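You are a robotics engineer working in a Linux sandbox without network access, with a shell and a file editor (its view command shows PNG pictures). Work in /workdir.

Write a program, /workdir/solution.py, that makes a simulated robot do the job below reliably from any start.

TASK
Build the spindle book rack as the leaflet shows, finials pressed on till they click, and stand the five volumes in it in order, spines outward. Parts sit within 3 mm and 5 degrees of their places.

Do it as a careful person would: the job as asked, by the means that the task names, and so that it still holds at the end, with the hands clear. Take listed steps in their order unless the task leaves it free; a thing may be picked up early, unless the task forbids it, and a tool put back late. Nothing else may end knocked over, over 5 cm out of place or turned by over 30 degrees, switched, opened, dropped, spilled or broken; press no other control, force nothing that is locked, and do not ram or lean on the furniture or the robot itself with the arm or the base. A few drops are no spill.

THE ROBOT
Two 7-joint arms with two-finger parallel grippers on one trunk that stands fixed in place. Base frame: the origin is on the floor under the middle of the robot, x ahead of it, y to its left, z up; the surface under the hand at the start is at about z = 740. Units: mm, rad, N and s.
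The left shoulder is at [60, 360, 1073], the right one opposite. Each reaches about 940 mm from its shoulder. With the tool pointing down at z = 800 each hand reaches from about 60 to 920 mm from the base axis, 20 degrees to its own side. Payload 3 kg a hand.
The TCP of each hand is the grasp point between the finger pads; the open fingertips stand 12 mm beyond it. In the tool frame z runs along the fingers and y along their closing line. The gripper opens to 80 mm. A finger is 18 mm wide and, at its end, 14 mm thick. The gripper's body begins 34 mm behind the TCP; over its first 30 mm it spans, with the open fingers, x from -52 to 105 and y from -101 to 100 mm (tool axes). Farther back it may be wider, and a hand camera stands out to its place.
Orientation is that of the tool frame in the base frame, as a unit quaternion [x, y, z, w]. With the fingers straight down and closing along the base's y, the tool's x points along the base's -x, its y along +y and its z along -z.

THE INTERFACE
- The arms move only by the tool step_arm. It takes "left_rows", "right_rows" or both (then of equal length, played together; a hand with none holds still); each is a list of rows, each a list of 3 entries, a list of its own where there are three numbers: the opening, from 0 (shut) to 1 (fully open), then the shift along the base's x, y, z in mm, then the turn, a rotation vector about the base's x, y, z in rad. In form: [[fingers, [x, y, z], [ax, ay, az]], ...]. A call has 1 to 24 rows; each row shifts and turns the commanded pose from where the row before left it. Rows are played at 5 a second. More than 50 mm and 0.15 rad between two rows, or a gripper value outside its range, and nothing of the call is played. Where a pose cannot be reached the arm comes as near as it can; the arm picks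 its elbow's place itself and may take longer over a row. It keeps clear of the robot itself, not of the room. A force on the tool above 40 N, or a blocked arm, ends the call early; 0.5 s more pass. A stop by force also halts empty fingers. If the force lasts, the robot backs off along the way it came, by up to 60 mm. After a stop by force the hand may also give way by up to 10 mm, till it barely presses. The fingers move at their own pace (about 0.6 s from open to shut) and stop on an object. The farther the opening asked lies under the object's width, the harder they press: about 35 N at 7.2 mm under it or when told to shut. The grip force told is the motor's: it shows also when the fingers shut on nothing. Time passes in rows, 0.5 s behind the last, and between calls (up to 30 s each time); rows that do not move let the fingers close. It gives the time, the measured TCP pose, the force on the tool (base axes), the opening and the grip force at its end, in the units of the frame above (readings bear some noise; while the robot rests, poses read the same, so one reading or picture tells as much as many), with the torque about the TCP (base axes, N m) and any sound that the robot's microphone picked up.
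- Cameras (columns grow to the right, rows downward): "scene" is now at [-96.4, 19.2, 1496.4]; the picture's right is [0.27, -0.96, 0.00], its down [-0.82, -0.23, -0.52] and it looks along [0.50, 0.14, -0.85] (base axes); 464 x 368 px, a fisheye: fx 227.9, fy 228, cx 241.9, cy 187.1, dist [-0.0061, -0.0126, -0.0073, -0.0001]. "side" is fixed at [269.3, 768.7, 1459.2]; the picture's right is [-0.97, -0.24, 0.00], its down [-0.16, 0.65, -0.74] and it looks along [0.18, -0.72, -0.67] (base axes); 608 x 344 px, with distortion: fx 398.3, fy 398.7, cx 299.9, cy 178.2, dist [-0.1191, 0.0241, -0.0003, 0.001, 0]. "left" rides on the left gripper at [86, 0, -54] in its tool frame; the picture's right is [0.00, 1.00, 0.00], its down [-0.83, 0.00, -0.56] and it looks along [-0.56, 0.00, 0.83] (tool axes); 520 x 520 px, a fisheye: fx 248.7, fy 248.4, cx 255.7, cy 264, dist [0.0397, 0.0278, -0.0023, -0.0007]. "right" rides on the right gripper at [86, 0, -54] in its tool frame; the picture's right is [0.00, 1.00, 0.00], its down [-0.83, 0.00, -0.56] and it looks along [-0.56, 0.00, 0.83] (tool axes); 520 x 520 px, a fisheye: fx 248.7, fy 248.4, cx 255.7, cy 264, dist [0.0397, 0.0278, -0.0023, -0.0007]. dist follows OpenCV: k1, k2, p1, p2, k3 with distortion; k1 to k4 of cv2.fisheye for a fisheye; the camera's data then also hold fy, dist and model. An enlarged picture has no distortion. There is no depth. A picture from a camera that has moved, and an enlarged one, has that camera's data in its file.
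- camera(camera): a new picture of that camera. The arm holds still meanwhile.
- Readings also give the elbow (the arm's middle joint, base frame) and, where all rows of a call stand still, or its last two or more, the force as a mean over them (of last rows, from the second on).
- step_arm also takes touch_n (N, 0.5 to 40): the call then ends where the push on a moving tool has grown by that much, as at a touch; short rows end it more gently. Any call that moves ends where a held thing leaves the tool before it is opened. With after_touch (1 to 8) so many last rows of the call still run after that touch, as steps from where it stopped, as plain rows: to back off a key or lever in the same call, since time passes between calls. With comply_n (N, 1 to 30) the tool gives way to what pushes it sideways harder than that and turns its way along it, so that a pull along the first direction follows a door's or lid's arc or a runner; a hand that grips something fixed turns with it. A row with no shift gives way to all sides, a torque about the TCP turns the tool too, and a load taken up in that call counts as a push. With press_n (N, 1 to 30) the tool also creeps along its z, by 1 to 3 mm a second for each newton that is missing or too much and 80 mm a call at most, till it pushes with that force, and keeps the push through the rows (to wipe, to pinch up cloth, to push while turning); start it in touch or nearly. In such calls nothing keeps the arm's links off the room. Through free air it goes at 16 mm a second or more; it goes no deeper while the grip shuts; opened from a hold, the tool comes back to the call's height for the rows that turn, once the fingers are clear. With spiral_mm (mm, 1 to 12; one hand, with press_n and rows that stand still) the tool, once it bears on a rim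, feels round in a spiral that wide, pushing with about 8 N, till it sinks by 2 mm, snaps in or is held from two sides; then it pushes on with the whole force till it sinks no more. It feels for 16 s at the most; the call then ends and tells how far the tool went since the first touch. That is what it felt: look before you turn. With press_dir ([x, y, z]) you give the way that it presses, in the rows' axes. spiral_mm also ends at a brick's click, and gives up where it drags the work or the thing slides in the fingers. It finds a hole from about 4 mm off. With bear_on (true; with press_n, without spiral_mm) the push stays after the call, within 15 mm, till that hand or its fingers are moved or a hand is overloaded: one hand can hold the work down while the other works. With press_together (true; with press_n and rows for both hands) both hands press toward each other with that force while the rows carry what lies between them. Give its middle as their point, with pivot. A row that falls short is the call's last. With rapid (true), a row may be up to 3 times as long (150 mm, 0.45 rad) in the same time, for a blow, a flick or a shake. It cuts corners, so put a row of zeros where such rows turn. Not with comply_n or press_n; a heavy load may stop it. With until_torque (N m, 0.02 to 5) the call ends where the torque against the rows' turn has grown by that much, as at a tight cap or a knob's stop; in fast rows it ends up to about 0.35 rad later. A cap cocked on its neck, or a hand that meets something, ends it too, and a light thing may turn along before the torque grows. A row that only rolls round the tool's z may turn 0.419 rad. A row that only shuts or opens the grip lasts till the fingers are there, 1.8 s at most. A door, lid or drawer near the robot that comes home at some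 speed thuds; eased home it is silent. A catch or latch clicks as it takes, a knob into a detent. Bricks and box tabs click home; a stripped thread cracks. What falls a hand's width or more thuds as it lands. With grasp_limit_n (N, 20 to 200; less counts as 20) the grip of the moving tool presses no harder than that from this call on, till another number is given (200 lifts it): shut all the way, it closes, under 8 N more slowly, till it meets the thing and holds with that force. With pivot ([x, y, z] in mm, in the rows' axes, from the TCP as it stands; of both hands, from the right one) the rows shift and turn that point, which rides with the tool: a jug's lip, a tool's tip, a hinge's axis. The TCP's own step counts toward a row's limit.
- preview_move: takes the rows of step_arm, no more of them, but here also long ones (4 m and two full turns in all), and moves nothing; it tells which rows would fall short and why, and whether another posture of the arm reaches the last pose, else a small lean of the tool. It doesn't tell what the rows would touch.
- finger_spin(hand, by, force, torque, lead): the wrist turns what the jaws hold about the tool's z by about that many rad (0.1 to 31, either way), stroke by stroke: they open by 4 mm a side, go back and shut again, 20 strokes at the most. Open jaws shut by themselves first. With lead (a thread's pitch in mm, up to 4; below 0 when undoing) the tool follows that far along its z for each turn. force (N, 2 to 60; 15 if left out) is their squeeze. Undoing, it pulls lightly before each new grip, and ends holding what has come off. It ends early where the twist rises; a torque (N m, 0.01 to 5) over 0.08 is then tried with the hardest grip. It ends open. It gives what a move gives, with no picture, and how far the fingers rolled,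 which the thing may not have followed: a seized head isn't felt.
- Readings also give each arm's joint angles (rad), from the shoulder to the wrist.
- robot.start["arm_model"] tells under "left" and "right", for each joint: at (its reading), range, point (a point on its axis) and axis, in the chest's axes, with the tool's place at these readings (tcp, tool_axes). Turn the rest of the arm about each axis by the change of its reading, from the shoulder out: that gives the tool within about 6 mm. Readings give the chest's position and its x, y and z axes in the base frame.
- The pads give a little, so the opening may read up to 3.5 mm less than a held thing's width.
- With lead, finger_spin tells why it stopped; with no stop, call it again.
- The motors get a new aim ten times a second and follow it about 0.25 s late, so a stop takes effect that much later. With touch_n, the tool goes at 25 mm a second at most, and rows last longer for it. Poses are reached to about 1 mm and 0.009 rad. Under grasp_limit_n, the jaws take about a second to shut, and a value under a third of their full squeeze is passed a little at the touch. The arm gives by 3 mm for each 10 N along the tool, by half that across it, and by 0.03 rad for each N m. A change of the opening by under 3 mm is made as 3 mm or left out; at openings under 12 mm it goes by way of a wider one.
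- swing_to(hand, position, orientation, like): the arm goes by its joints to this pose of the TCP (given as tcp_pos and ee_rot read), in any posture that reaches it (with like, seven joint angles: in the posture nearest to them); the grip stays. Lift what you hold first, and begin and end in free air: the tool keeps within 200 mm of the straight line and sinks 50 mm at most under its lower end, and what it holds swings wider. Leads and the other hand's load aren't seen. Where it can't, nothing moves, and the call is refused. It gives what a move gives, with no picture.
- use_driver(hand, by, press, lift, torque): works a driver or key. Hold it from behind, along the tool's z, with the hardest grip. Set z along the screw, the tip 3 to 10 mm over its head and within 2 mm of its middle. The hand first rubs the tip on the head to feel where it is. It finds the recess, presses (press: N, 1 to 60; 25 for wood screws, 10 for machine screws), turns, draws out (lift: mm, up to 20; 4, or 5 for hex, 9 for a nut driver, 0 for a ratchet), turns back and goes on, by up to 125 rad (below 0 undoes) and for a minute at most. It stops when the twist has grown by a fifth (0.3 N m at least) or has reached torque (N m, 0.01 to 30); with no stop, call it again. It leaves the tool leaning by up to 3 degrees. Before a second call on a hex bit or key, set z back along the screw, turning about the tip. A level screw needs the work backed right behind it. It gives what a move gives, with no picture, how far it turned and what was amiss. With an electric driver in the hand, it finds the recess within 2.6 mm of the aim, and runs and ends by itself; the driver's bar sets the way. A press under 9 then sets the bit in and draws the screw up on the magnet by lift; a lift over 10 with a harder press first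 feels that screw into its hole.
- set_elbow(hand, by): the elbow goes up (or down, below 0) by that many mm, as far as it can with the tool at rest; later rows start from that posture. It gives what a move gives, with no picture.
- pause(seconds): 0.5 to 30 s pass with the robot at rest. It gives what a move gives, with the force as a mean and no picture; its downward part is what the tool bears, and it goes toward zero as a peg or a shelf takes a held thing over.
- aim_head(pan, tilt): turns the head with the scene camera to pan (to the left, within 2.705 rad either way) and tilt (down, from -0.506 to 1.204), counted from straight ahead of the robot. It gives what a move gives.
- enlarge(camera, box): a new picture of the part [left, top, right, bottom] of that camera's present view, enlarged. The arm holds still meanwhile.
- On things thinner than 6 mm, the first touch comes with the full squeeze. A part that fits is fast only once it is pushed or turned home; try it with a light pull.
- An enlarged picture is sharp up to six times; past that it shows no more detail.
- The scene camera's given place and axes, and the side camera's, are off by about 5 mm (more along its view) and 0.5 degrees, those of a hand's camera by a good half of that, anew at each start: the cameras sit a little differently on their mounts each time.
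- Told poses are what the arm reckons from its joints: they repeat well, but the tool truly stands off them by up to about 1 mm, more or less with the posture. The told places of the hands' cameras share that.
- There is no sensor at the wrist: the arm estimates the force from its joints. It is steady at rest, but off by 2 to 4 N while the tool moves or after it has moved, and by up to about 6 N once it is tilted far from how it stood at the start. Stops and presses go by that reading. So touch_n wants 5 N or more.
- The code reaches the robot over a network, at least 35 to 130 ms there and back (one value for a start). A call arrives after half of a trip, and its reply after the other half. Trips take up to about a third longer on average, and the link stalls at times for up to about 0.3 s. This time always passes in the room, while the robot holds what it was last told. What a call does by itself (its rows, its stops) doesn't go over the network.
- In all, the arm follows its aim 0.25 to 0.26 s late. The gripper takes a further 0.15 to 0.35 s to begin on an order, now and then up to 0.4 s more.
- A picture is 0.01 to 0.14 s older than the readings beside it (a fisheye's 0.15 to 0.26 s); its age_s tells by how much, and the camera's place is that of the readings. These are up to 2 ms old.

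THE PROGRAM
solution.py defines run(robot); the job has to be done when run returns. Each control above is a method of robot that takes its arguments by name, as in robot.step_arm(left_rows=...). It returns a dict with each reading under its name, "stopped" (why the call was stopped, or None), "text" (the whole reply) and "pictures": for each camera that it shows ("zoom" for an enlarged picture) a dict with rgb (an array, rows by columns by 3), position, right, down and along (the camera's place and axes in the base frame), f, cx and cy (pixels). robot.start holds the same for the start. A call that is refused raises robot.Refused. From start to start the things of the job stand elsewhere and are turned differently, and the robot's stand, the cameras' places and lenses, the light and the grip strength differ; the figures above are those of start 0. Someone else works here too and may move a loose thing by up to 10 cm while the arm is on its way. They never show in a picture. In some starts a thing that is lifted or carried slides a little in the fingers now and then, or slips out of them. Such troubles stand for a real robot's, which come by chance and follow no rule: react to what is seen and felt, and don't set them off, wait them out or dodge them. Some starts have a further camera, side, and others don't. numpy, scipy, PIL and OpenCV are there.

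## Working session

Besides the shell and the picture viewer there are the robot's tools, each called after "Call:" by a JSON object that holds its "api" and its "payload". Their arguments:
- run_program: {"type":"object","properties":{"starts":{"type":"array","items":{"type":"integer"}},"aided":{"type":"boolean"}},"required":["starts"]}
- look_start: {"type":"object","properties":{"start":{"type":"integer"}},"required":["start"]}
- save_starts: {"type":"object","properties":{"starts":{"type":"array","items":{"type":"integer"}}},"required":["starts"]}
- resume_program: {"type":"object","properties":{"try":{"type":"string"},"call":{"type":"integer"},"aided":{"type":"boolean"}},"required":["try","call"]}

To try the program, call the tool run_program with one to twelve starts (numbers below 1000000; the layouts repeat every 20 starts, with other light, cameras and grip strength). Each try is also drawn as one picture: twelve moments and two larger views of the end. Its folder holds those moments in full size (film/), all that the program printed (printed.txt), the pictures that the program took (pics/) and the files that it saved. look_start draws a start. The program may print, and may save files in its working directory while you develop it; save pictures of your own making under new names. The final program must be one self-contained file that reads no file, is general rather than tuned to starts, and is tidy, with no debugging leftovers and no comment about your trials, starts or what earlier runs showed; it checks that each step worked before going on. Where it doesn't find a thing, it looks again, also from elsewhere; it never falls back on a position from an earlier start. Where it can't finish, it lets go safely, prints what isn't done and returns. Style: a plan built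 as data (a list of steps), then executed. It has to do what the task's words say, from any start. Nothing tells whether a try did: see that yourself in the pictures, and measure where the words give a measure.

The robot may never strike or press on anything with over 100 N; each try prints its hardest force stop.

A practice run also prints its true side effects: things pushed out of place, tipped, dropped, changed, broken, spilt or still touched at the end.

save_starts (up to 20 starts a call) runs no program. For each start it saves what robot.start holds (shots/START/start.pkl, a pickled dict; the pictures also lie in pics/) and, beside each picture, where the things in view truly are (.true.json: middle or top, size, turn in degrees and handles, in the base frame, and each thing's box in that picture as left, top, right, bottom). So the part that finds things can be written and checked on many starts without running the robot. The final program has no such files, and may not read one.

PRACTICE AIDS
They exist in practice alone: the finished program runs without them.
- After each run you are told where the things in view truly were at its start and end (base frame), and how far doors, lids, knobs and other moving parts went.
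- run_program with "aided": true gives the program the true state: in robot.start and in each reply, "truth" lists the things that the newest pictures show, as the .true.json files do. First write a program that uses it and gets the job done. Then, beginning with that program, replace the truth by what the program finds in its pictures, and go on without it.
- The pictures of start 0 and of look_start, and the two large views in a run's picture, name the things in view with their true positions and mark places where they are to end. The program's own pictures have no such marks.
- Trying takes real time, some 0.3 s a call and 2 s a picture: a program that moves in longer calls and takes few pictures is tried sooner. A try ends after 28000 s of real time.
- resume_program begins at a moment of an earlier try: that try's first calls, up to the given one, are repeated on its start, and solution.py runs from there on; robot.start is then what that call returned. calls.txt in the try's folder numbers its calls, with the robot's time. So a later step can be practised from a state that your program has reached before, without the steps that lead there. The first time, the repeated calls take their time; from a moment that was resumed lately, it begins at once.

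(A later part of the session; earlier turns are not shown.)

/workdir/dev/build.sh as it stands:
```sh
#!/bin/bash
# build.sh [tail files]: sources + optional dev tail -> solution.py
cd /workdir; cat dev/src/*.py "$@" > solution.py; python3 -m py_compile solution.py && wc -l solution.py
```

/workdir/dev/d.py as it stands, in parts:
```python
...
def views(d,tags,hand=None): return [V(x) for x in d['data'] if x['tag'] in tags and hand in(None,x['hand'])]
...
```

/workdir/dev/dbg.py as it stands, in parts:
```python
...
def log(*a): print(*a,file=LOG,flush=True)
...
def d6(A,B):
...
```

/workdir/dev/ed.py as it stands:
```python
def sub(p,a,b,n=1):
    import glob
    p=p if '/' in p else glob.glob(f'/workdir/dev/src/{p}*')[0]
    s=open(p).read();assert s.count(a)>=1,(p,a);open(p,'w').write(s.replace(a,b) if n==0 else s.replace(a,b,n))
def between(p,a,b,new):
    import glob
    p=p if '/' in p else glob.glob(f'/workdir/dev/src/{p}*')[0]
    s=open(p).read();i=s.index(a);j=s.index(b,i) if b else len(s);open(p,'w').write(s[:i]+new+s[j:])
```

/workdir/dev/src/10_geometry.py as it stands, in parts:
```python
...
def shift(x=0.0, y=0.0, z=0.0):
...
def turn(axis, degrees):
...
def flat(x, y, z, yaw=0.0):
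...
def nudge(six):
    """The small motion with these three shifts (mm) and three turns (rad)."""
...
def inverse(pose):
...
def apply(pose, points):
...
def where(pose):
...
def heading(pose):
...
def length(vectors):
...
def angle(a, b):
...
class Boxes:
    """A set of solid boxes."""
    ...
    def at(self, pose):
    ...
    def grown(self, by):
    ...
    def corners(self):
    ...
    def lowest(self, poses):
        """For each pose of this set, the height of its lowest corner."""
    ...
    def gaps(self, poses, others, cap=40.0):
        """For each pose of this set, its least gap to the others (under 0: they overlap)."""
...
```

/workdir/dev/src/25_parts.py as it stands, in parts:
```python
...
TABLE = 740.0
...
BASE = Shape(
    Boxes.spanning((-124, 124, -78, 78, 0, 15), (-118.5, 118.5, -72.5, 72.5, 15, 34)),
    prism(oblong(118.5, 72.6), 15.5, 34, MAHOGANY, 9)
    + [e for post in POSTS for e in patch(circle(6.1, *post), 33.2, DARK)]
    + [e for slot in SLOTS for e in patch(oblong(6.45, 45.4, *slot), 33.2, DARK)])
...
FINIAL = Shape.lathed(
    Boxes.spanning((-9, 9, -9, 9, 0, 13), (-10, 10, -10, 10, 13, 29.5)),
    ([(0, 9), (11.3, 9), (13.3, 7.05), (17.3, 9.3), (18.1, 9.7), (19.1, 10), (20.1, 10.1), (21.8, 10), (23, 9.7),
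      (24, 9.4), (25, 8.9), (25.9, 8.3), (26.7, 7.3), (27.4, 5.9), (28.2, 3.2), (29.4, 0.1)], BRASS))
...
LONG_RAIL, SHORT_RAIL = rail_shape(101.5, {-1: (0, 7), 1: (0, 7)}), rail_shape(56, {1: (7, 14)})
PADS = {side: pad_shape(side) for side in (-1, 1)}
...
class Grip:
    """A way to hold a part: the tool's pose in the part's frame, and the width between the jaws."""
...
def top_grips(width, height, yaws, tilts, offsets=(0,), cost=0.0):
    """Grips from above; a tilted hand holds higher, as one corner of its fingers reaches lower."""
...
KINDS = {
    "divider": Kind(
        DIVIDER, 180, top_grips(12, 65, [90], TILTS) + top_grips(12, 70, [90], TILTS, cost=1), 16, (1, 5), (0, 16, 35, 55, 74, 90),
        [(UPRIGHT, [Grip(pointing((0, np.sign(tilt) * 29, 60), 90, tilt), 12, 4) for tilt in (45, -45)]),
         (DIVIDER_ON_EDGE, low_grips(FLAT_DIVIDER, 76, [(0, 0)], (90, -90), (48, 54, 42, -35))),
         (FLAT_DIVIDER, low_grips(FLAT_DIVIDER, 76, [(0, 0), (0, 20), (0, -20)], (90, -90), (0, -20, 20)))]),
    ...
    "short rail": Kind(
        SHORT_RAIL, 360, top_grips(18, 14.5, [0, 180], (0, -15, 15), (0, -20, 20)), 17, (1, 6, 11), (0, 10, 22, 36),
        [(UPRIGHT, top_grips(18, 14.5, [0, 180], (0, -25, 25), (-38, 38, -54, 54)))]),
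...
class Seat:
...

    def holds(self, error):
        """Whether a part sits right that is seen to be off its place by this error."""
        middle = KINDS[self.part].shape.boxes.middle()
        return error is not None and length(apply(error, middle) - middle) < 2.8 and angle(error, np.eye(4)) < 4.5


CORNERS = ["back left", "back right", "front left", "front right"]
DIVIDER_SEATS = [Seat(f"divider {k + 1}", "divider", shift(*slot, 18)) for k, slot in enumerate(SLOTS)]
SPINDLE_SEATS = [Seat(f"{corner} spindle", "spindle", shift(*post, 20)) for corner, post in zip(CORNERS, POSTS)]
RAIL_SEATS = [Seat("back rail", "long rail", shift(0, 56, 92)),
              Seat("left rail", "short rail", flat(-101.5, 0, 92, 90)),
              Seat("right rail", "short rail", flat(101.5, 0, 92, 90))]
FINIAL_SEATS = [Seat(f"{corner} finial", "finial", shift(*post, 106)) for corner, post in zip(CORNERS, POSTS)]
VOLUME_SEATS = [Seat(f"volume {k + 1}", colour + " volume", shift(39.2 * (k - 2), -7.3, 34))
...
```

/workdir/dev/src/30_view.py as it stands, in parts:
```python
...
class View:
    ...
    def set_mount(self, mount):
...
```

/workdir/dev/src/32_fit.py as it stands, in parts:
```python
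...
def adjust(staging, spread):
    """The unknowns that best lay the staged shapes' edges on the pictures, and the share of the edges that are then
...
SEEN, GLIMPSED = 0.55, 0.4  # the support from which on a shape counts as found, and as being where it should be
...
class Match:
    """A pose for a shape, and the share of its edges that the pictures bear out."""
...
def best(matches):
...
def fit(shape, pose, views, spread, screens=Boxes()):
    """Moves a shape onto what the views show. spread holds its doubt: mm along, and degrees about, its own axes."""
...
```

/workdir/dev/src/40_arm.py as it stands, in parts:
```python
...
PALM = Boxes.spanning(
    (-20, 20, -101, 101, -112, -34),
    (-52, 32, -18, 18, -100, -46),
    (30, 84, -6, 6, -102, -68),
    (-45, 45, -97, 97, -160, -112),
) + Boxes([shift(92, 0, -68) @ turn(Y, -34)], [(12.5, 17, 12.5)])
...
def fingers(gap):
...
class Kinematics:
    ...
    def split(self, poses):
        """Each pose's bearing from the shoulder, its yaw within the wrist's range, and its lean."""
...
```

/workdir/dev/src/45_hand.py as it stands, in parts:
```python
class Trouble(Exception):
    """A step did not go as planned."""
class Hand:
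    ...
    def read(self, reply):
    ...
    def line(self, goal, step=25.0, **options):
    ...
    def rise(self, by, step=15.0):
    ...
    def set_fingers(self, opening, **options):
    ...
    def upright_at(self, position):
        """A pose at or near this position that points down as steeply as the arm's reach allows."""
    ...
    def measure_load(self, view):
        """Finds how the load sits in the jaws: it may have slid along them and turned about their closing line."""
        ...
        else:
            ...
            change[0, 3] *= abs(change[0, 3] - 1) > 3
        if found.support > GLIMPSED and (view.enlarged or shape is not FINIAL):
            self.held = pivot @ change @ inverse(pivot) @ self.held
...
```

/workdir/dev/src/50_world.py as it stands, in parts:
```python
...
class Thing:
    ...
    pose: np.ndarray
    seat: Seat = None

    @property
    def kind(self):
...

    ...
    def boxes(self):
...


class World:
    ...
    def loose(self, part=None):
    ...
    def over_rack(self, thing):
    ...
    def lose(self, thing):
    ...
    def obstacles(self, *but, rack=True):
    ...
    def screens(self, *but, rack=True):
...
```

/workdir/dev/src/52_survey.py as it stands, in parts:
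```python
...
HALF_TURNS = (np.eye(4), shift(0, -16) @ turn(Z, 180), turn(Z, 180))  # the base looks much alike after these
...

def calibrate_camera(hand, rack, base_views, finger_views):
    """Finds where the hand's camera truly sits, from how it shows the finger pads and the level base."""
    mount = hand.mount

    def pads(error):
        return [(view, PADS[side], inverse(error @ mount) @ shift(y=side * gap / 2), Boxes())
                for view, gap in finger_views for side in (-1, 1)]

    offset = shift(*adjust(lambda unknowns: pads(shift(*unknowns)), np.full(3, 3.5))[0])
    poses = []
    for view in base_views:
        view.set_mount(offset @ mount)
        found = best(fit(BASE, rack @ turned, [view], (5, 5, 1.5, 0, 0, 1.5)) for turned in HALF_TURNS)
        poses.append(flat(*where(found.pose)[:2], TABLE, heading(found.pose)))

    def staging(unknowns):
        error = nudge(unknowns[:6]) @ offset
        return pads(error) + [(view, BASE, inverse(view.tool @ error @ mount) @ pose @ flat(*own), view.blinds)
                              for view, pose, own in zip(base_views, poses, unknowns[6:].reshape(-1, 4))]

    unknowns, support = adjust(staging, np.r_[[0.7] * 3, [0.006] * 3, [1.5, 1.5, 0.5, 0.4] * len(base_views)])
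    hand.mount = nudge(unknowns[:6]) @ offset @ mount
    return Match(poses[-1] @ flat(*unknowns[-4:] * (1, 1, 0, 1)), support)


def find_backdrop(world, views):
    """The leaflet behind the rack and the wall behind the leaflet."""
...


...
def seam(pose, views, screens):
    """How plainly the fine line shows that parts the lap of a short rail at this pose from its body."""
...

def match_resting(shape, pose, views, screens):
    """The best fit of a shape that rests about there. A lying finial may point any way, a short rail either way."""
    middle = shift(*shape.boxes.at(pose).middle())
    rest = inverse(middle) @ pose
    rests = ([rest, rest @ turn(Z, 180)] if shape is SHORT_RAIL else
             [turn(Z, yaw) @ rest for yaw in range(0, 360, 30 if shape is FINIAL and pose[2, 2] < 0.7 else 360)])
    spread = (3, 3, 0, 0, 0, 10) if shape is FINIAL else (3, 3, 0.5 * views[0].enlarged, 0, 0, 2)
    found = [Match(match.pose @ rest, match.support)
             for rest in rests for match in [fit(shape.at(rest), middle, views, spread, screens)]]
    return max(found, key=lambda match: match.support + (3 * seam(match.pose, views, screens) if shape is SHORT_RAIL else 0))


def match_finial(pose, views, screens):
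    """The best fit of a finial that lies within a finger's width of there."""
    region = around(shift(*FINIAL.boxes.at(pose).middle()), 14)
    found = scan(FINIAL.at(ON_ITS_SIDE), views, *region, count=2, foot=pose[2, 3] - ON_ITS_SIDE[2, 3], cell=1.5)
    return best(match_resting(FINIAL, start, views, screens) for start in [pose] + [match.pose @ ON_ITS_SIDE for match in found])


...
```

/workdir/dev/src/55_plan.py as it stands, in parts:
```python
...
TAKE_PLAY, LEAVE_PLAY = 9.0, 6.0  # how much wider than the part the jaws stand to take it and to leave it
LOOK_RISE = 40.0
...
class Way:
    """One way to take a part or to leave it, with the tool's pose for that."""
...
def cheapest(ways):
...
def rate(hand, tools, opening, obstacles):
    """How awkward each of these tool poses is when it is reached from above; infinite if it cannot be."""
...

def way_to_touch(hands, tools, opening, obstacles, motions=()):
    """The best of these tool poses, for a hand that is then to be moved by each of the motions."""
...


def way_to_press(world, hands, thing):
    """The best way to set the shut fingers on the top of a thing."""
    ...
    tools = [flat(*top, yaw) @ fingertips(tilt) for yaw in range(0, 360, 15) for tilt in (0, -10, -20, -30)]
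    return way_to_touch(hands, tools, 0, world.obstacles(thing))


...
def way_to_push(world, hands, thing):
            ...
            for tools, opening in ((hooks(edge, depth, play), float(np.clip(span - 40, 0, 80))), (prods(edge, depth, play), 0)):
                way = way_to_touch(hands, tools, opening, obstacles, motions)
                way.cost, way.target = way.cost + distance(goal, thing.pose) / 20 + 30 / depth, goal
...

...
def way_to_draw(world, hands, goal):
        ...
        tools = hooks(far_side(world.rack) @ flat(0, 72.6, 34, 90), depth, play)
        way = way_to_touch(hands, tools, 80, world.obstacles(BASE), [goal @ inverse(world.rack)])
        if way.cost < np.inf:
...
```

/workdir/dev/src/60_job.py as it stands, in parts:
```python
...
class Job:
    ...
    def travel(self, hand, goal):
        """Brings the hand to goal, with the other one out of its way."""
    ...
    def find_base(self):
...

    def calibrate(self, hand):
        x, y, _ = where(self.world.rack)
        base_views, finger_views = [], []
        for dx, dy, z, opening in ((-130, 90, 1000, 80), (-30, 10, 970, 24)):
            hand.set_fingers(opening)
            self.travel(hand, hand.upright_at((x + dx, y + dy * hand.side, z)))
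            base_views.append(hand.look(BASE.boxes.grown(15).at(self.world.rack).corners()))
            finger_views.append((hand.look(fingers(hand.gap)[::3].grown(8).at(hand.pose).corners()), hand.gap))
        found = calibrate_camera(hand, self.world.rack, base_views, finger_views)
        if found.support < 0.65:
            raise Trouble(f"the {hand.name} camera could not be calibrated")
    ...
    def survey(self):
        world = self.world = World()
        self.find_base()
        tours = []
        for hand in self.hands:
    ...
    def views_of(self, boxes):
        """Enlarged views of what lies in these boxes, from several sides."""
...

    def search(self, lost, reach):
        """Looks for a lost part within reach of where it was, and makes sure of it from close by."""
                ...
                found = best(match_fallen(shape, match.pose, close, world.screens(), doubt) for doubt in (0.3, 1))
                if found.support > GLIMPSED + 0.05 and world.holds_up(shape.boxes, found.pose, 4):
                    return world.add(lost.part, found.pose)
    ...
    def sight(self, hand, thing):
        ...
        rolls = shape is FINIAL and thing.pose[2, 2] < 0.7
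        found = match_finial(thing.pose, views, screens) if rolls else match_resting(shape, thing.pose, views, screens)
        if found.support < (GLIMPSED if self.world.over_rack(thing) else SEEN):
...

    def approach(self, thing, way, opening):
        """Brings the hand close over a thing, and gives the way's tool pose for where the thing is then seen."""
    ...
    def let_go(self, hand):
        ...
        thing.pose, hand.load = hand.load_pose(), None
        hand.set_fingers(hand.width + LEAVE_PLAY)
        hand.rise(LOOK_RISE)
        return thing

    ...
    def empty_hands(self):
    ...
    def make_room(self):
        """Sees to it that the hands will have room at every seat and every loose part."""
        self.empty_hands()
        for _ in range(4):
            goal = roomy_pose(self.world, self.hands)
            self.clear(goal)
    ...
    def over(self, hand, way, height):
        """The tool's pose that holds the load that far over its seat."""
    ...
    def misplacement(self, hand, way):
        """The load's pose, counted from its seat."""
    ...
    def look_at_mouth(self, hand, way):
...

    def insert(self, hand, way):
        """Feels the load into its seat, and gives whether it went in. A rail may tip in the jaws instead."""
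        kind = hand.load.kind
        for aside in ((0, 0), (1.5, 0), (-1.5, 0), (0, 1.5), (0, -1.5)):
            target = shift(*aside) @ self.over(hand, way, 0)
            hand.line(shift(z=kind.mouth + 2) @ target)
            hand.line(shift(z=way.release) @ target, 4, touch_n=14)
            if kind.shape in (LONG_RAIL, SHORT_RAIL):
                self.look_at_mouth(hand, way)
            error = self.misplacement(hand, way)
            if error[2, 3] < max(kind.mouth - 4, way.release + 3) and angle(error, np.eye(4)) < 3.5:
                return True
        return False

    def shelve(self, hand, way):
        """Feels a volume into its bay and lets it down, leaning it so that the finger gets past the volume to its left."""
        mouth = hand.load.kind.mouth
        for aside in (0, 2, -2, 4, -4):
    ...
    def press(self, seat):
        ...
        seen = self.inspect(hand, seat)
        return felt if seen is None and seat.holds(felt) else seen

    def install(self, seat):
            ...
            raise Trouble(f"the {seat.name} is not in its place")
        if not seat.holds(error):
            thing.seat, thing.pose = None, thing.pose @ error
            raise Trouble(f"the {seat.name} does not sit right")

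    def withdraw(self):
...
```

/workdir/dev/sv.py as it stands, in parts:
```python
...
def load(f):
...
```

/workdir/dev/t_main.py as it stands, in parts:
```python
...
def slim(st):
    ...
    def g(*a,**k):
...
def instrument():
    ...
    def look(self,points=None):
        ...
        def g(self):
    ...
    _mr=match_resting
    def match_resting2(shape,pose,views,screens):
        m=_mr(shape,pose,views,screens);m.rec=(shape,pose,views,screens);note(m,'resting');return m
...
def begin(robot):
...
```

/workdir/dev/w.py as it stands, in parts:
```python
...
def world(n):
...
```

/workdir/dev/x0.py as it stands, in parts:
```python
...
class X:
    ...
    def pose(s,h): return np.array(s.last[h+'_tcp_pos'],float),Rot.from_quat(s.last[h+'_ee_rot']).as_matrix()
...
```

View /workdir/tmp/o.png

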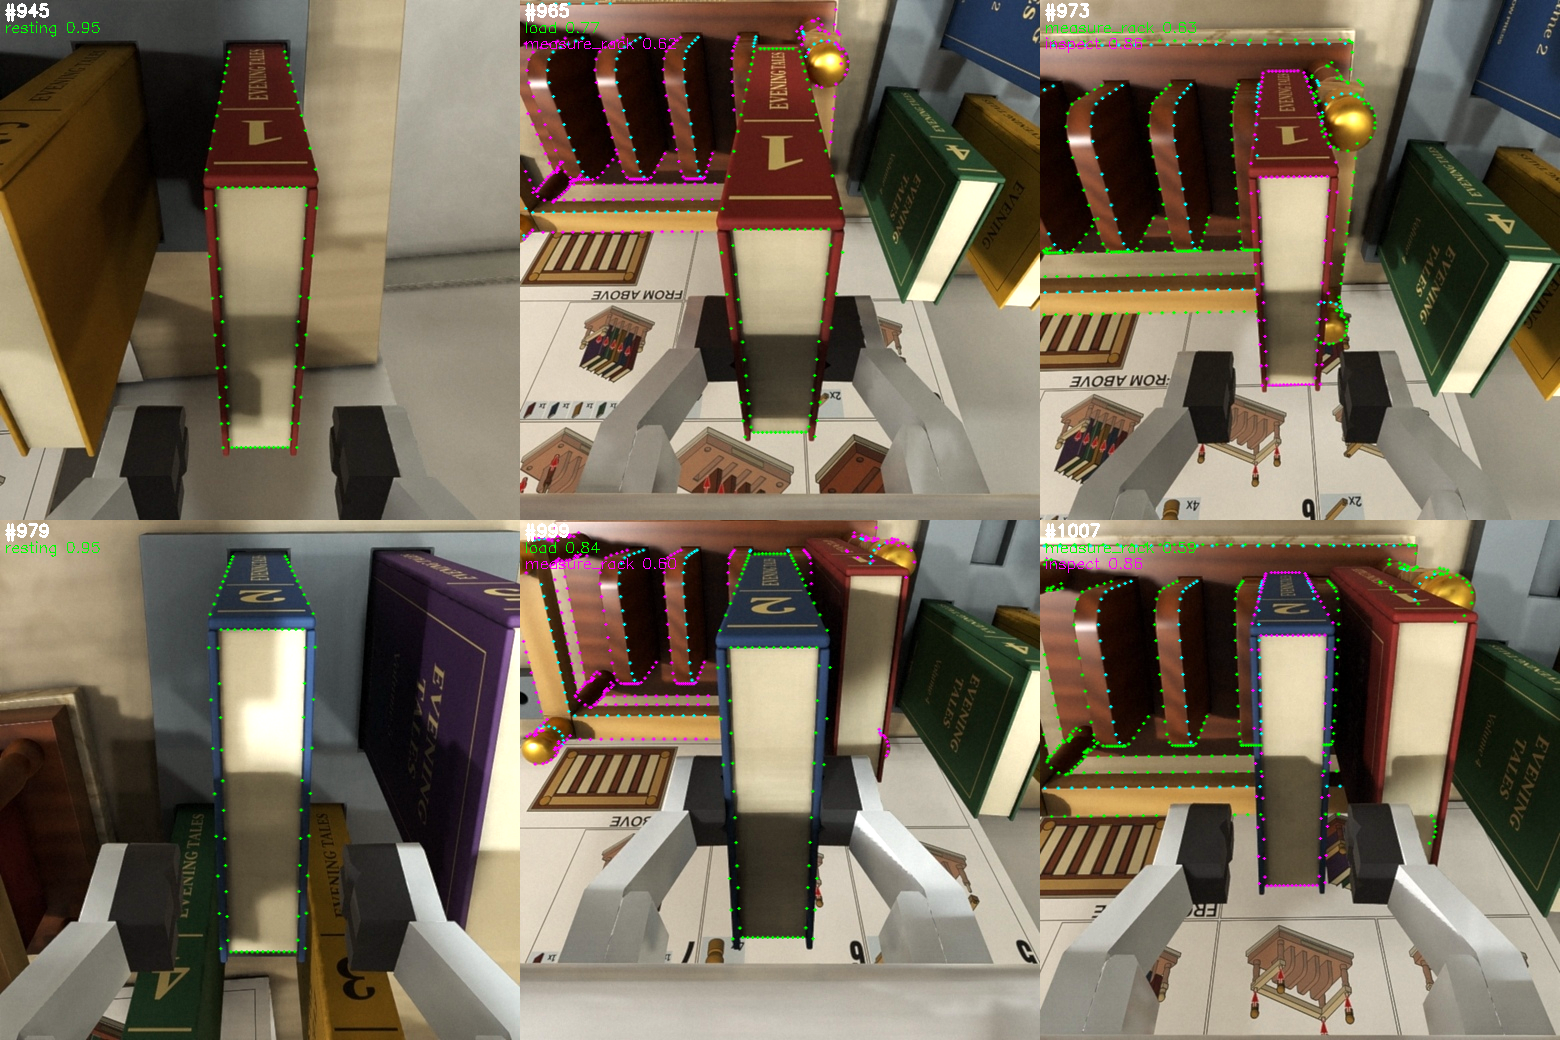

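```bash
cd /workdir && cat > /tmp/a.py <<'E'
import re,glob,numpy as np
np.set_printoptions(precision=1,suppress=True,linewidth=150)
R={}
for run in sorted(glob.glob('/workdir/runs/046*')+glob.glob('/workdir/runs/044*')):
    T=open(run+'/log.txt').read()
    for blk in re.split(r'\n#\d+ install ',T):
        if not blk.startswith('volume') or '!!' in blk:continue
        n=int(blk[7]);g=re.search(r'grasp .*lean\[([-\d.]+), ([-\d.]+)',blk)
        loads=re.findall(r'load @\d+ s[\d.]+ d(\[.*?\]) r(\[.*?\]) T(\[.*?\])',blk);racks=re.findall(r're_rack @\d+ s[\d.]+ d\[.*?\] r\[.*?\] T(\[.*?\])',blk)
        ins=re.findall(r'inspect @\d+ s[\d.]+ d(\[.*?\]) r(\[.*?\]) T(\[.*?\])',blk)
        if not loads or not ins:continue
        d0,r0,T0=map(np.array,map(eval,loads[0]));T1=np.array(eval(loads[-1][2]));rk=np.array(eval(racks[-2]))
        R.setdefault(n,[]).append([float(g.group(2)),T0[0],T0[2],T1[0],T1[2],rk[0],rk[2],T1[0]-rk[0],T0[0]-rk[0],eval(ins[0][2])[0]-eval(racks[-1])[0]])
print('lean T0x T0z T1x T1z rackx rackz last-rack first-rack final')
for n in R:
    a=np.array(R[n]);print(n,len(a),a.mean(0),a.std(0))
a=np.concatenate(list(R.values()));print(a.mean(0),a.std(0));print(np.corrcoef(a[:,3]-a[:,5],a[:,4]-a[:,6]))
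E
python3 /tmp/a.py
```

```text
lean T0x T0z T1x T1z rackx rackz last-rack first-rack final
1 15 [ 1.5 -0.2  0.  -0.4  0.2  0.3  0.3 -0.7 -0.5 -0.5] [4.1 0.6 0.5 1.1 0.5 1.1 0.3 2.  1.5 1.9]
2 15 [ 2.   1.1 -0.6  0.6 -0.6  0.6  0.3 -0.1  0.5  0.4] [5.1 0.5 0.3 0.7 0.4 0.6 0.3 0.6 0.4 0.8]
3 15 [ 0.  -0.5  0.1  0.   0.1  0.3  0.2 -0.3 -0.8 -0. ] [0.  0.6 0.5 0.7 0.6 0.9 0.2 1.3 1.  1.4]
4 15 [ 2.  -0.  -0.2  0.4 -0.7  0.3  0.2  0.1 -0.3  0.1] [5.1 0.8 0.4 1.  0.4 0.8 0.3 0.9 1.  1.1]
[ 1.4  0.1 -0.2  0.1 -0.2  0.4  0.2 -0.3 -0.3 -0. ] [4.2 0.9 0.5 1.  0.6 0.9 0.3 1.3 1.1 1.4]
[[ 1.  -0.3]
 [-0.3  1. ]]
```

```bash
cd /workdir && sed -i 's/^print(.lean.*/for n in R: print(n);print(np.array(R[n])[:,[0,1,3,4,5,6,9]].T)/' /tmp/a.py && python3 /tmp/a.py | head -34; grep -h -A1 'install volume 1' runs/046*/log.txt | grep grasp | cut -c1-150
```

```text
1
[[ 0.   0.   0.  15.   0.   0.   0.   0.   0.  -0.   0.   0.   0.   0.   8. ]
 [-0.3 -1.2 -0.4  0.1  1.2  0.4 -1.  -0.7 -0.4  0.7 -0.4 -0.  -0.3 -0.8  0.5]
 [ 0.4 -0.7 -0.8  1.1  1.1 -1.  -2.2 -1.4 -0.9  1.3 -1.4  1.4 -1.5 -1.1  0.4]
 [ 0.4  0.5  0.4 -0.5 -0.  -0.3  0.5  1.   0.3 -0.6 -0.5  1.2  0.1  0.6  0.5]
 [-2.4  0.7  1.2  0.3 -0.3  0.5  0.8  0.7  1.   0.3  0.6 -1.2  1.8  1.9 -0.7]
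 [ 0.5  0.5  0.2 -0.4  0.7  0.5  0.2  0.6  0.5  0.3 -0.2  0.9  0.2  0.1  0.1]
 [ 2.8 -0.9 -1.9  0.8  1.4 -0.7 -3.8 -2.8 -1.9  1.6 -0.9  2.6 -2.5 -1.8 -0.1]]
2
[[ 0.   0.   0.   0.   0.   0.  15.   0.   0.   0.  15.   0.   0.   0.   0. ]
 [ 1.1  1.3  1.7  0.9  0.1  0.7  1.5  1.4  1.3  1.8  1.4  0.   1.1  1.7  0.4]
 [-0.5  0.9  1.   0.4 -0.6  0.6  0.5  1.1  0.8  1.7  0.4 -0.8  1.   1.4  0.5]
 [-0.3 -0.3 -0.8 -1.  -0.9 -0.6  0.1 -0.5 -0.8 -0.9 -0.9  0.4 -0.8 -1.4 -0.6]
 [ 1.   0.6  1.6  0.3 -0.5  0.2  0.6  0.5  0.7  1.3  0.3  0.   1.7  1.3 -0. ]
 [-0.5  0.6  0.3  0.1  0.7  0.4  0.4  0.5  0.7 -0.  -0.   0.4 -0.   0.5  0.2]
 [-1.  -0.7  0.7  0.6  0.   1.3  0.3  1.7  0.7 -0.1  0.1 -0.9 -0.1  1.5  1.4]]
3
[[ 0.   0.   0.   0.   0.   0.   0.   0.   0.   0.   0.   0.   0.   0.   0. ]
 [-1.3 -0.3 -0.4 -0.9  0.4 -0.3 -0.5 -1.1 -0.8 -0.8  0.   0.8 -0.8 -0.  -1. ]
 [ 1.5  0.2 -0.5  0.3  0.7 -0.9 -0.9 -0.5 -0.3 -0.1  0.4  0.5  0.2  1.1 -1.2]
 [ 0.3 -0.2 -0.1  0.4 -0.7 -0.9 -0.  -0.1  0.4 -0.1  1.1  0.2  0.3  1.4 -0.5]
 [-1.9  1.   0.9  0.2 -0.3  0.2  0.6  0.3  0.7  0.8  0.6 -0.8  1.7  1.4 -0.4]
 [ 0.3  0.1  0.  -0.3  0.5 -0.   0.2  0.3  0.6  0.1  0.   0.5  0.2 -0.1 -0. ]
 [ 3.7 -0.7 -0.7  1.3  0.7 -0.8 -1.7 -0.7 -0.7 -0.7  1.3  0.7 -1.7  0.3 -0.7]]
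4
[[ 0.  15.   0.   0.   0.  15.   0.   0.   0.   0.   0.   0.   0.   0.   0. ]
 [-1.   1.8 -0.5  0.6  0.6  1.3 -0.4 -0.2 -0.6 -0.2  0.6 -0.4 -0.7 -0.  -1.1]
 [-1.9  1.5  0.6  0.2 -0.4  0.8  1.1  0.5  0.7  1.3  0.9 -0.  -1.9  1.3  0.6]
 [-1.3 -1.  -0.8 -0.9 -0.7 -0.2 -0.8 -0.6 -0.6 -1.2 -0.6 -0.7  0.2 -1.3 -0. ]
 [-1.6  0.9  0.5  0.1 -0.9  0.7  0.3  0.3  0.4  0.9  0.4 -0.6  1.1  1.6  0.1]
 [ 0.1 -0.3  0.  -0.1  0.5 -0.3  0.4  0.   0.5  0.1  0.1  0.8  0.2  0.3 -0. ]
 [ 0.3  0.2  1.1  1.  -0.5 -0.8  0.2  1.9  0.1  0.8  0.2 -0.9 -3.   0.1  1. ]]
1 15 [ 1.5 -0.2  0.  -0.4  0.2  0.3  0.3 -0.7 -0.5 -0.5] [4.1 0.6 0.5 1.1 0.5 1.1 0.3 2.  1.5 1.9]
2 15 [ 2.   1.1 -0.6  0.6 -0.6  0.6  0.3 -0.1  0.5  0.4] [5.1 0.5 0.3 0.7 0.4 0.6 0.3 0.6 0.4 0.8]
 #939 grasp red volume(551.8,431.6,746.0|-95.2) Way[left c2.6 [552.0, 432.0, 882.0] yaw-5 lean[0.0, 0.0] rel0.0]
 #809 grasp red volume(605.3,397.4,746.0|-95.4) Way[left c2.9 [605.0, 397.0, 882.0] yaw-5 lean[0.0, 0.0] rel0.0]
 #797 grasp red volume(761.9,480.9,746.0|-90.0) Way[left c3.1 [762.0, 481.0, 882.0] yaw0 lean[0.0, 0.0] rel0.0]
 #835 grasp red volume(761.7,281.2,746.0|-90.0) Way[left c3.7 [762.0, 281.0, 882.0] yaw-0 lean[0.0, 0.0] rel0.0]
 #882 grasp red volume(762.3,279.5,746.2|-89.9) Way[left c7.0 [763.0, 281.0, 882.0] yaw-180 lean[0.0, -0.0] rel0.0]
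 #826 grasp red volume(552.0,431.3,746.0|-95.2) Way[left c2.6 [552.0, 431.0, 882.0] yaw-5 lean[-0.0, 0.0] rel0.0]
 #688 grasp red volume(552.4,337.5,746.0|-98.1) Way[left c4.1 [552.0, 338.0, 882.0] yaw-8 lean[-0.0, 0.0] rel0.0]
 #697 grasp red volume(761.9,380.7,746.0|-90.0) Way[left c3.6 [762.0, 381.0, 882.0] yaw-0 lean[0.0, 0.0] rel0.0]
 #780 grasp red volume(604.2,394.1,746.0|-90.3) Way[left c2.9 [604.0, 394.0, 882.0] yaw-0 lean[0.0, 0.0] rel0.0]
 #977 grasp red volume(548.8,393.0,746.0|-91.5) Way[left c2.6 [549.0, 393.0, 882.0] yaw-1 lean[0.0, 0.0] rel0.0]
 #1024 grasp red volume(559.5,392.8,753.4|-91.3) Way[left c6.7 [542.0, 392.0, 889.0] yaw-1 lean[0.0, 8.0] rel0.0]
```

```bash
cd /workdir && cp -r dev/src tmp/src_bak4 && cd dev && cat > /tmp/e.py <<'E'
from ed import *
# 1 palm clear of what is touched
between('55','def way_to_touch','def way_to_press','''def way_to_touch(hands, tools, opening, touched, obstacles, motions=()):
    """The best of these tool poses at which only the fingers touch some boxes; they are then to make these motions."""
    tools = np.array(tools)
    leans = np.degrees(np.arccos(np.clip(-tools[:, 2, 2], -1, 1)))
    awkward = np.where(PALM.gaps(tools, touched) > 3, leans / 5, np.inf)
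    ways = []
    for hand in hands:
        costs = rate(hand, np.array([tools, *(motion @ tools for motion in motions)]), opening, obstacles).max(0) + awkward
        ways.append(Way(costs.min(), hand, Grip(np.eye(4), opening), tools[costs.argmin()]))
    return cheapest(ways)


''')
sub('55','way_to_touch(hands, tools, 0, world.obstacles(thing))','way_to_touch(hands, tools, 0, thing.boxes, world.obstacles(thing))')
sub('55','way_to_touch(hands, tools, opening, obstacles, motions)','way_to_touch(hands, tools, opening, thing.boxes, obstacles, motions)')
sub('55','way_to_touch(hands, tools, 80, world.obstacles(BASE), [goal @ inverse(world.rack)])','way_to_touch(hands, tools, 80, BASE.boxes.at(world.rack), world.obstacles(BASE), [goal @ inverse(world.rack)])')
# 2 let go
sub('60','''        hand.set_fingers(hand.width + LEAVE_PLAY)
        hand.rise(LOOK_RISE)
''','''        hand.set_fingers(hand.width + LEAVE_PLAY)
        hand.rise(max(LOOK_RISE, thing.boxes.corners()[:, 2].max() + 10 - fingers(hand.gap).lowest(hand.pose)))
''')
# 3 finials
between('25','    def holds(self','CORNERS =','''    def holds(self, error):
        """Whether a part sits right that is seen to be off its place by this error. None can sit too low, and a
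        finial that is on its pin cannot be off to a side."""
        if error is None:
            return False
        middle = KINDS[self.part].shape.boxes.middle()
        x, y, z = apply(error, middle) - middle
        if self.part == "finial":
            return np.hypot(x, y) < 7 and z < 2.8
        return length((x, y, max(z, 0))) < 2.8 and angle(error, np.eye(4)) < 4.5


''')
sub('60','''        return felt if seen is None and seat.holds(felt) else seen''','''        return felt if (seen is None or seat in FINIAL_SEATS) and seat.holds(felt) else seen''')
sub('60','''        if not seat.holds(error):
            thing.seat, thing.pose = None, thing.pose @ error
''','''        if not seat.holds(error):
            if seat not in FINIAL_SEATS or length(error[:2, 3]) > 7:  # pulling at a finial on its pin would wreck the rack
                thing.seat, thing.pose, thing.examined = None, thing.pose @ error, False
''')
# 4 short rails
sub('25','top_grips(18, 14.5, [0, 180], (0, -15, 15), (0, -20, 20)), 17,','top_grips(18, 14.5, [0, 180], (0, -15, 15), (0, -20, 20)), 24,')
sub('50','''    seat: Seat = None
''','''    seat: Seat = None
    examined: bool = False  # whether it is known which way round it lies
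''')
between('52','def match_resting','def match_finial','''def match_resting(shape, pose, views, screens):
    """The best fit of a shape that rests about there. A lying finial may point any way."""
    middle = shift(*shape.boxes.at(pose).middle())
    rests = [turn(Z, yaw) @ inverse(middle) @ pose for yaw in range(0, 360, 30 if shape is FINIAL and pose[2, 2] < 0.7 else 360)]
    spread = (3, 3, 0, 0, 0, 10) if shape is FINIAL else (3, 3, 0.5 * views[0].enlarged, 0, 0, 2)
    return best(Match(match.pose @ rest, match.support)
                for rest in rests for match in [fit(shape.at(rest), middle, views, spread, screens)])


def match_short_rail(pose, views, screens):
    """The best fit of a short rail that lies about there, one way round or the other."""
    found = [match_resting(SHORT_RAIL, pose @ turn(Z, yaw), views, screens) for yaw in (0, 180)]
    return max(found, key=lambda match: match.support + 3 * seam(match.pose, views, screens))


''')
sub('60','''    def search(self, lost, reach):''','''    def examine_rails(self):
        """Finds out which way round each loose short rail lies."""
        for thing in self.world.loose("short rail"):
            if not thing.examined:
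                found = match_short_rail(thing.pose, self.views_of(thing.boxes.grown(12)), self.world.screens(thing))
                self.confirm(thing, found)
                thing.examined = True

    def confirm(self, thing, found):
        """Takes a thing to lie as it was found, unless it is not to be seen there."""
        if found.support < (GLIMPSED if self.world.over_rack(thing) else SEEN):
            self.world.lose(thing)
            raise Trouble(f"the {thing.part} is not where it was")
        thing.pose = found.pose

    def search(self, lost, reach):''')
between('60','        found = match_finial(thing.pose, views, screens) if rolls','    def approach','''        self.confirm(thing, match_finial(thing.pose, views, screens) if rolls else match_resting(shape, thing.pose, views, screens))

''')
sub('60','''        self.empty_hands()
        for _ in range(4):''','''        self.empty_hands()
        self.examine_rails()
        for _ in range(4):''')
sub('60','''        world = self.world
        things = [thing for thing in world.loose(seat.part) if world.over_rack(thing)]''','''        world = self.world
        self.examine_rails()
        things = [thing for thing in world.loose(seat.part) if world.over_rack(thing)]''')
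between('60','    def insert(self','    def shelve','''    def insert(self, hand, way):
        """Feels the load into its seat, and gives whether it went in. A rail may tip in the jaws instead. A short one
        is drawn to the front on its way down, for its shoulder to get past the back rail."""
        kind = hand.load.kind
        drawn = shift(*-1.5 * self.world.rack[:3, 1] * (kind.shape is SHORT_RAIL))
        for aside in ((0, 0), (1.5, 0), (-1.5, 0), (0, 1.5), (0, -1.5)):
            target = shift(*aside) @ self.over(hand, way, 0)
            hand.line(shift(z=kind.mouth + 2) @ target)
            hand.line(shift(z=way.release) @ drawn @ target, 4, touch_n=14)
            if kind.shape in (LONG_RAIL, SHORT_RAIL):
                self.look_at_mouth(hand, way)
            error = self.misplacement(hand, way)
            if error[2, 3] < max(0.6 * kind.mouth, way.release + 3) and angle(error, np.eye(4)) < 3.5:
                return True
        return False

''')
# 5
sub('60','found.support > GLIMPSED + 0.05 and','found.support > GLIMPSED and')
# 6 calibration
between('52','def calibrate_camera','def find_backdrop','''def calibrate_camera(hand, rack, base_views, finger_views):
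    """Finds where the hand's camera truly sits, from how it shows the finger pads, and the base as the wrist rolls."""
    mount = hand.mount

    def pads(error):
        return [(view, PADS[side], inverse(error @ mount) @ shift(y=side * gap / 2), Boxes())
                for view, gap in finger_views for side in (-1, 1)]

    def staging(unknowns):
        change, base = nudge(unknowns[:6]) @ error, rack @ flat(*unknowns[6:])
        return pads(change) + [(view, BASE, inverse(view.tool @ change @ mount) @ base, view.blinds) for view in base_views]

    error = shift(*adjust(lambda unknowns: pads(shift(*unknowns)), np.full(3, 3.5))[0])
    base_views[0].set_mount(error @ mount)
    rack = best(fit(BASE, rack @ turned, base_views[:1], (5, 5, 1.5, 0, 0, 1.5)) for turned in HALF_TURNS).pose
    for doubt in (1.0, 0.4):
        unknowns, support = adjust(staging, doubt * np.r_[[0.7] * 3, [0.006] * 3, 1.5, 1.5, 0.7, 0.4])
        error, rack = nudge(unknowns[:6]) @ error, rack @ flat(*unknowns[6:])
    hand.mount = error @ mount
    return Match(flat(*where(rack)[:2], TABLE, heading(rack)), support)


''')
between('60','    def calibrate(self','        found = calibrate_camera','''    def calibrate(self, hand):
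        x, y, _ = where(self.world.rack)
        station = hand.upright_at((min(x - 60, 620), y, 980))
        base_views, finger_views = [], []
        for roll, opening in ((0, 80), (-80, 24), (80, 52)):
            hand.set_fingers(opening)
            self.travel(hand, station @ turn(Z, roll))
            base_views.append(hand.look(BASE.boxes.grown(15).at(self.world.rack).corners()))
            finger_views.append((hand.look(fingers(hand.gap)[::3].grown(8).at(hand.pose).corners()), hand.gap))
''')
E
python3 /tmp/e.py && cat > t_x.py <<'E'

def run(robot):
    job=begin(robot);W=job.world
    job.find_base()
    _cc=calibrate_camera
    def cc(hand,rack,bv,fv):
        m0=hand.mount;r=_cc(hand,rack,bv,fv);o=[]
        for v in bv:
            v.set_mount(hand.mount);f=fit(BASE,r.pose,[v],(2,2,.6,0,0,.8));o.append(f"{(where(f.pose)-where(r.pose)).round(1).tolist()}s{f.support:.2f}")
        T=[t for t in job.robot.camera(camera=hand.name)['truth'] if t['name']=='rack base']
        print(hand.name,f's{r.support:.2f}',d6(np.eye(4),hand.mount@inverse(m0)),*o,'T',(T[0]['centre'][:2]-where(r.pose)[:2]).round(1) if T else '');return r
    globals()['calibrate_camera']=cc
    for h in job.hands:
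        job.calibrate(h)
        x,y,_=where(W.rack);h.set_fingers(30)
        job.travel(h,h.upright_at((min(x-10,720),y,930)));v=h.look(BASE.boxes.grown(15).at(W.rack).corners());f=fit(BASE,W.rack,[v],(2,2,.6,0,0,.8))
        T=[t for t in TRUTH[0] if t['name']=='rack base'];print('  check',(T[0]['centre']-where(f.pose)-(0,0,17)).round(1),f'{f.support:.2f}')
    pickle.dump(dict(views=VS,fits=FITS,states=STATES,start=slim(job.robot.start)),open('rec.pkl','wb'))
E
cd .. && dev/build.sh dev/dbg.py dev/t_main.py dev/t_x.py && sed -i 's/way_to_touch(hands, tools, 80, W.obs/way_to_touch(hands, tools, 80, BASE.boxes.at(W.rack), W.obs/' /tmp/a.py; cat dev/sv.py | head -20
```

```text
2342 solution.py
from d import *
def load(f):
    d=pickle.load(open(f,'rb'));vs=[]
    for x in d['views']:
        v=View(x['pic'],np.eye(4),Boxes(x['bp'],x['bh']));v.pose=x['pose'];v.eye=where(v.pose);vs.append(v)
    d['vs']=vs;return d
def ps(P): return f'({P[0,3]:.1f},{P[1,3]:.1f},{P[2,3]:.1f}|{heading(P):.1f})'
def topmap(d,out=None,size=700):
    im=np.full((size,size*13//9,3),255,np.uint8);k=size/900
    def px(p): return np.stack([(650-p[...,1])*k,(1100-p[...,0])*k],-1).round().astype(np.int32)
    def bx(B,col):
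        for i in range(len(B.poses)):
            c=B[i:i+1].corners();cv2.polylines(im,[cv2.convexHull(px(c))],True,col,1,cv2.LINE_AA)
    for s in d['spots']: cv2.circle(im,tuple(px(s).tolist()),1,(150,200,150),-1)
    bx(Boxes(*d['holders']),(90,90,90));bx(Boxes(*d['backdrop']),(200,150,150));bx(BASE.boxes.at(d['rack']),(0,0,160))
    C=dict(red=(0,0,255),blue=(255,0,0),yellow=(0,200,230),green=(0,160,0),purple=(160,0,160))
    for p,P in d['things']: bx(KINDS[p].shape.boxes.at(P),C.get(p.split()[0],(0,100,180)))
    if out: cv2.imwrite(out,im)
    return imTraceback (most recent call last):
  File "/tmp/e.py", line 1, in <module>
    from ed import *
ModuleNotFoundError: No module named 'ed'
```

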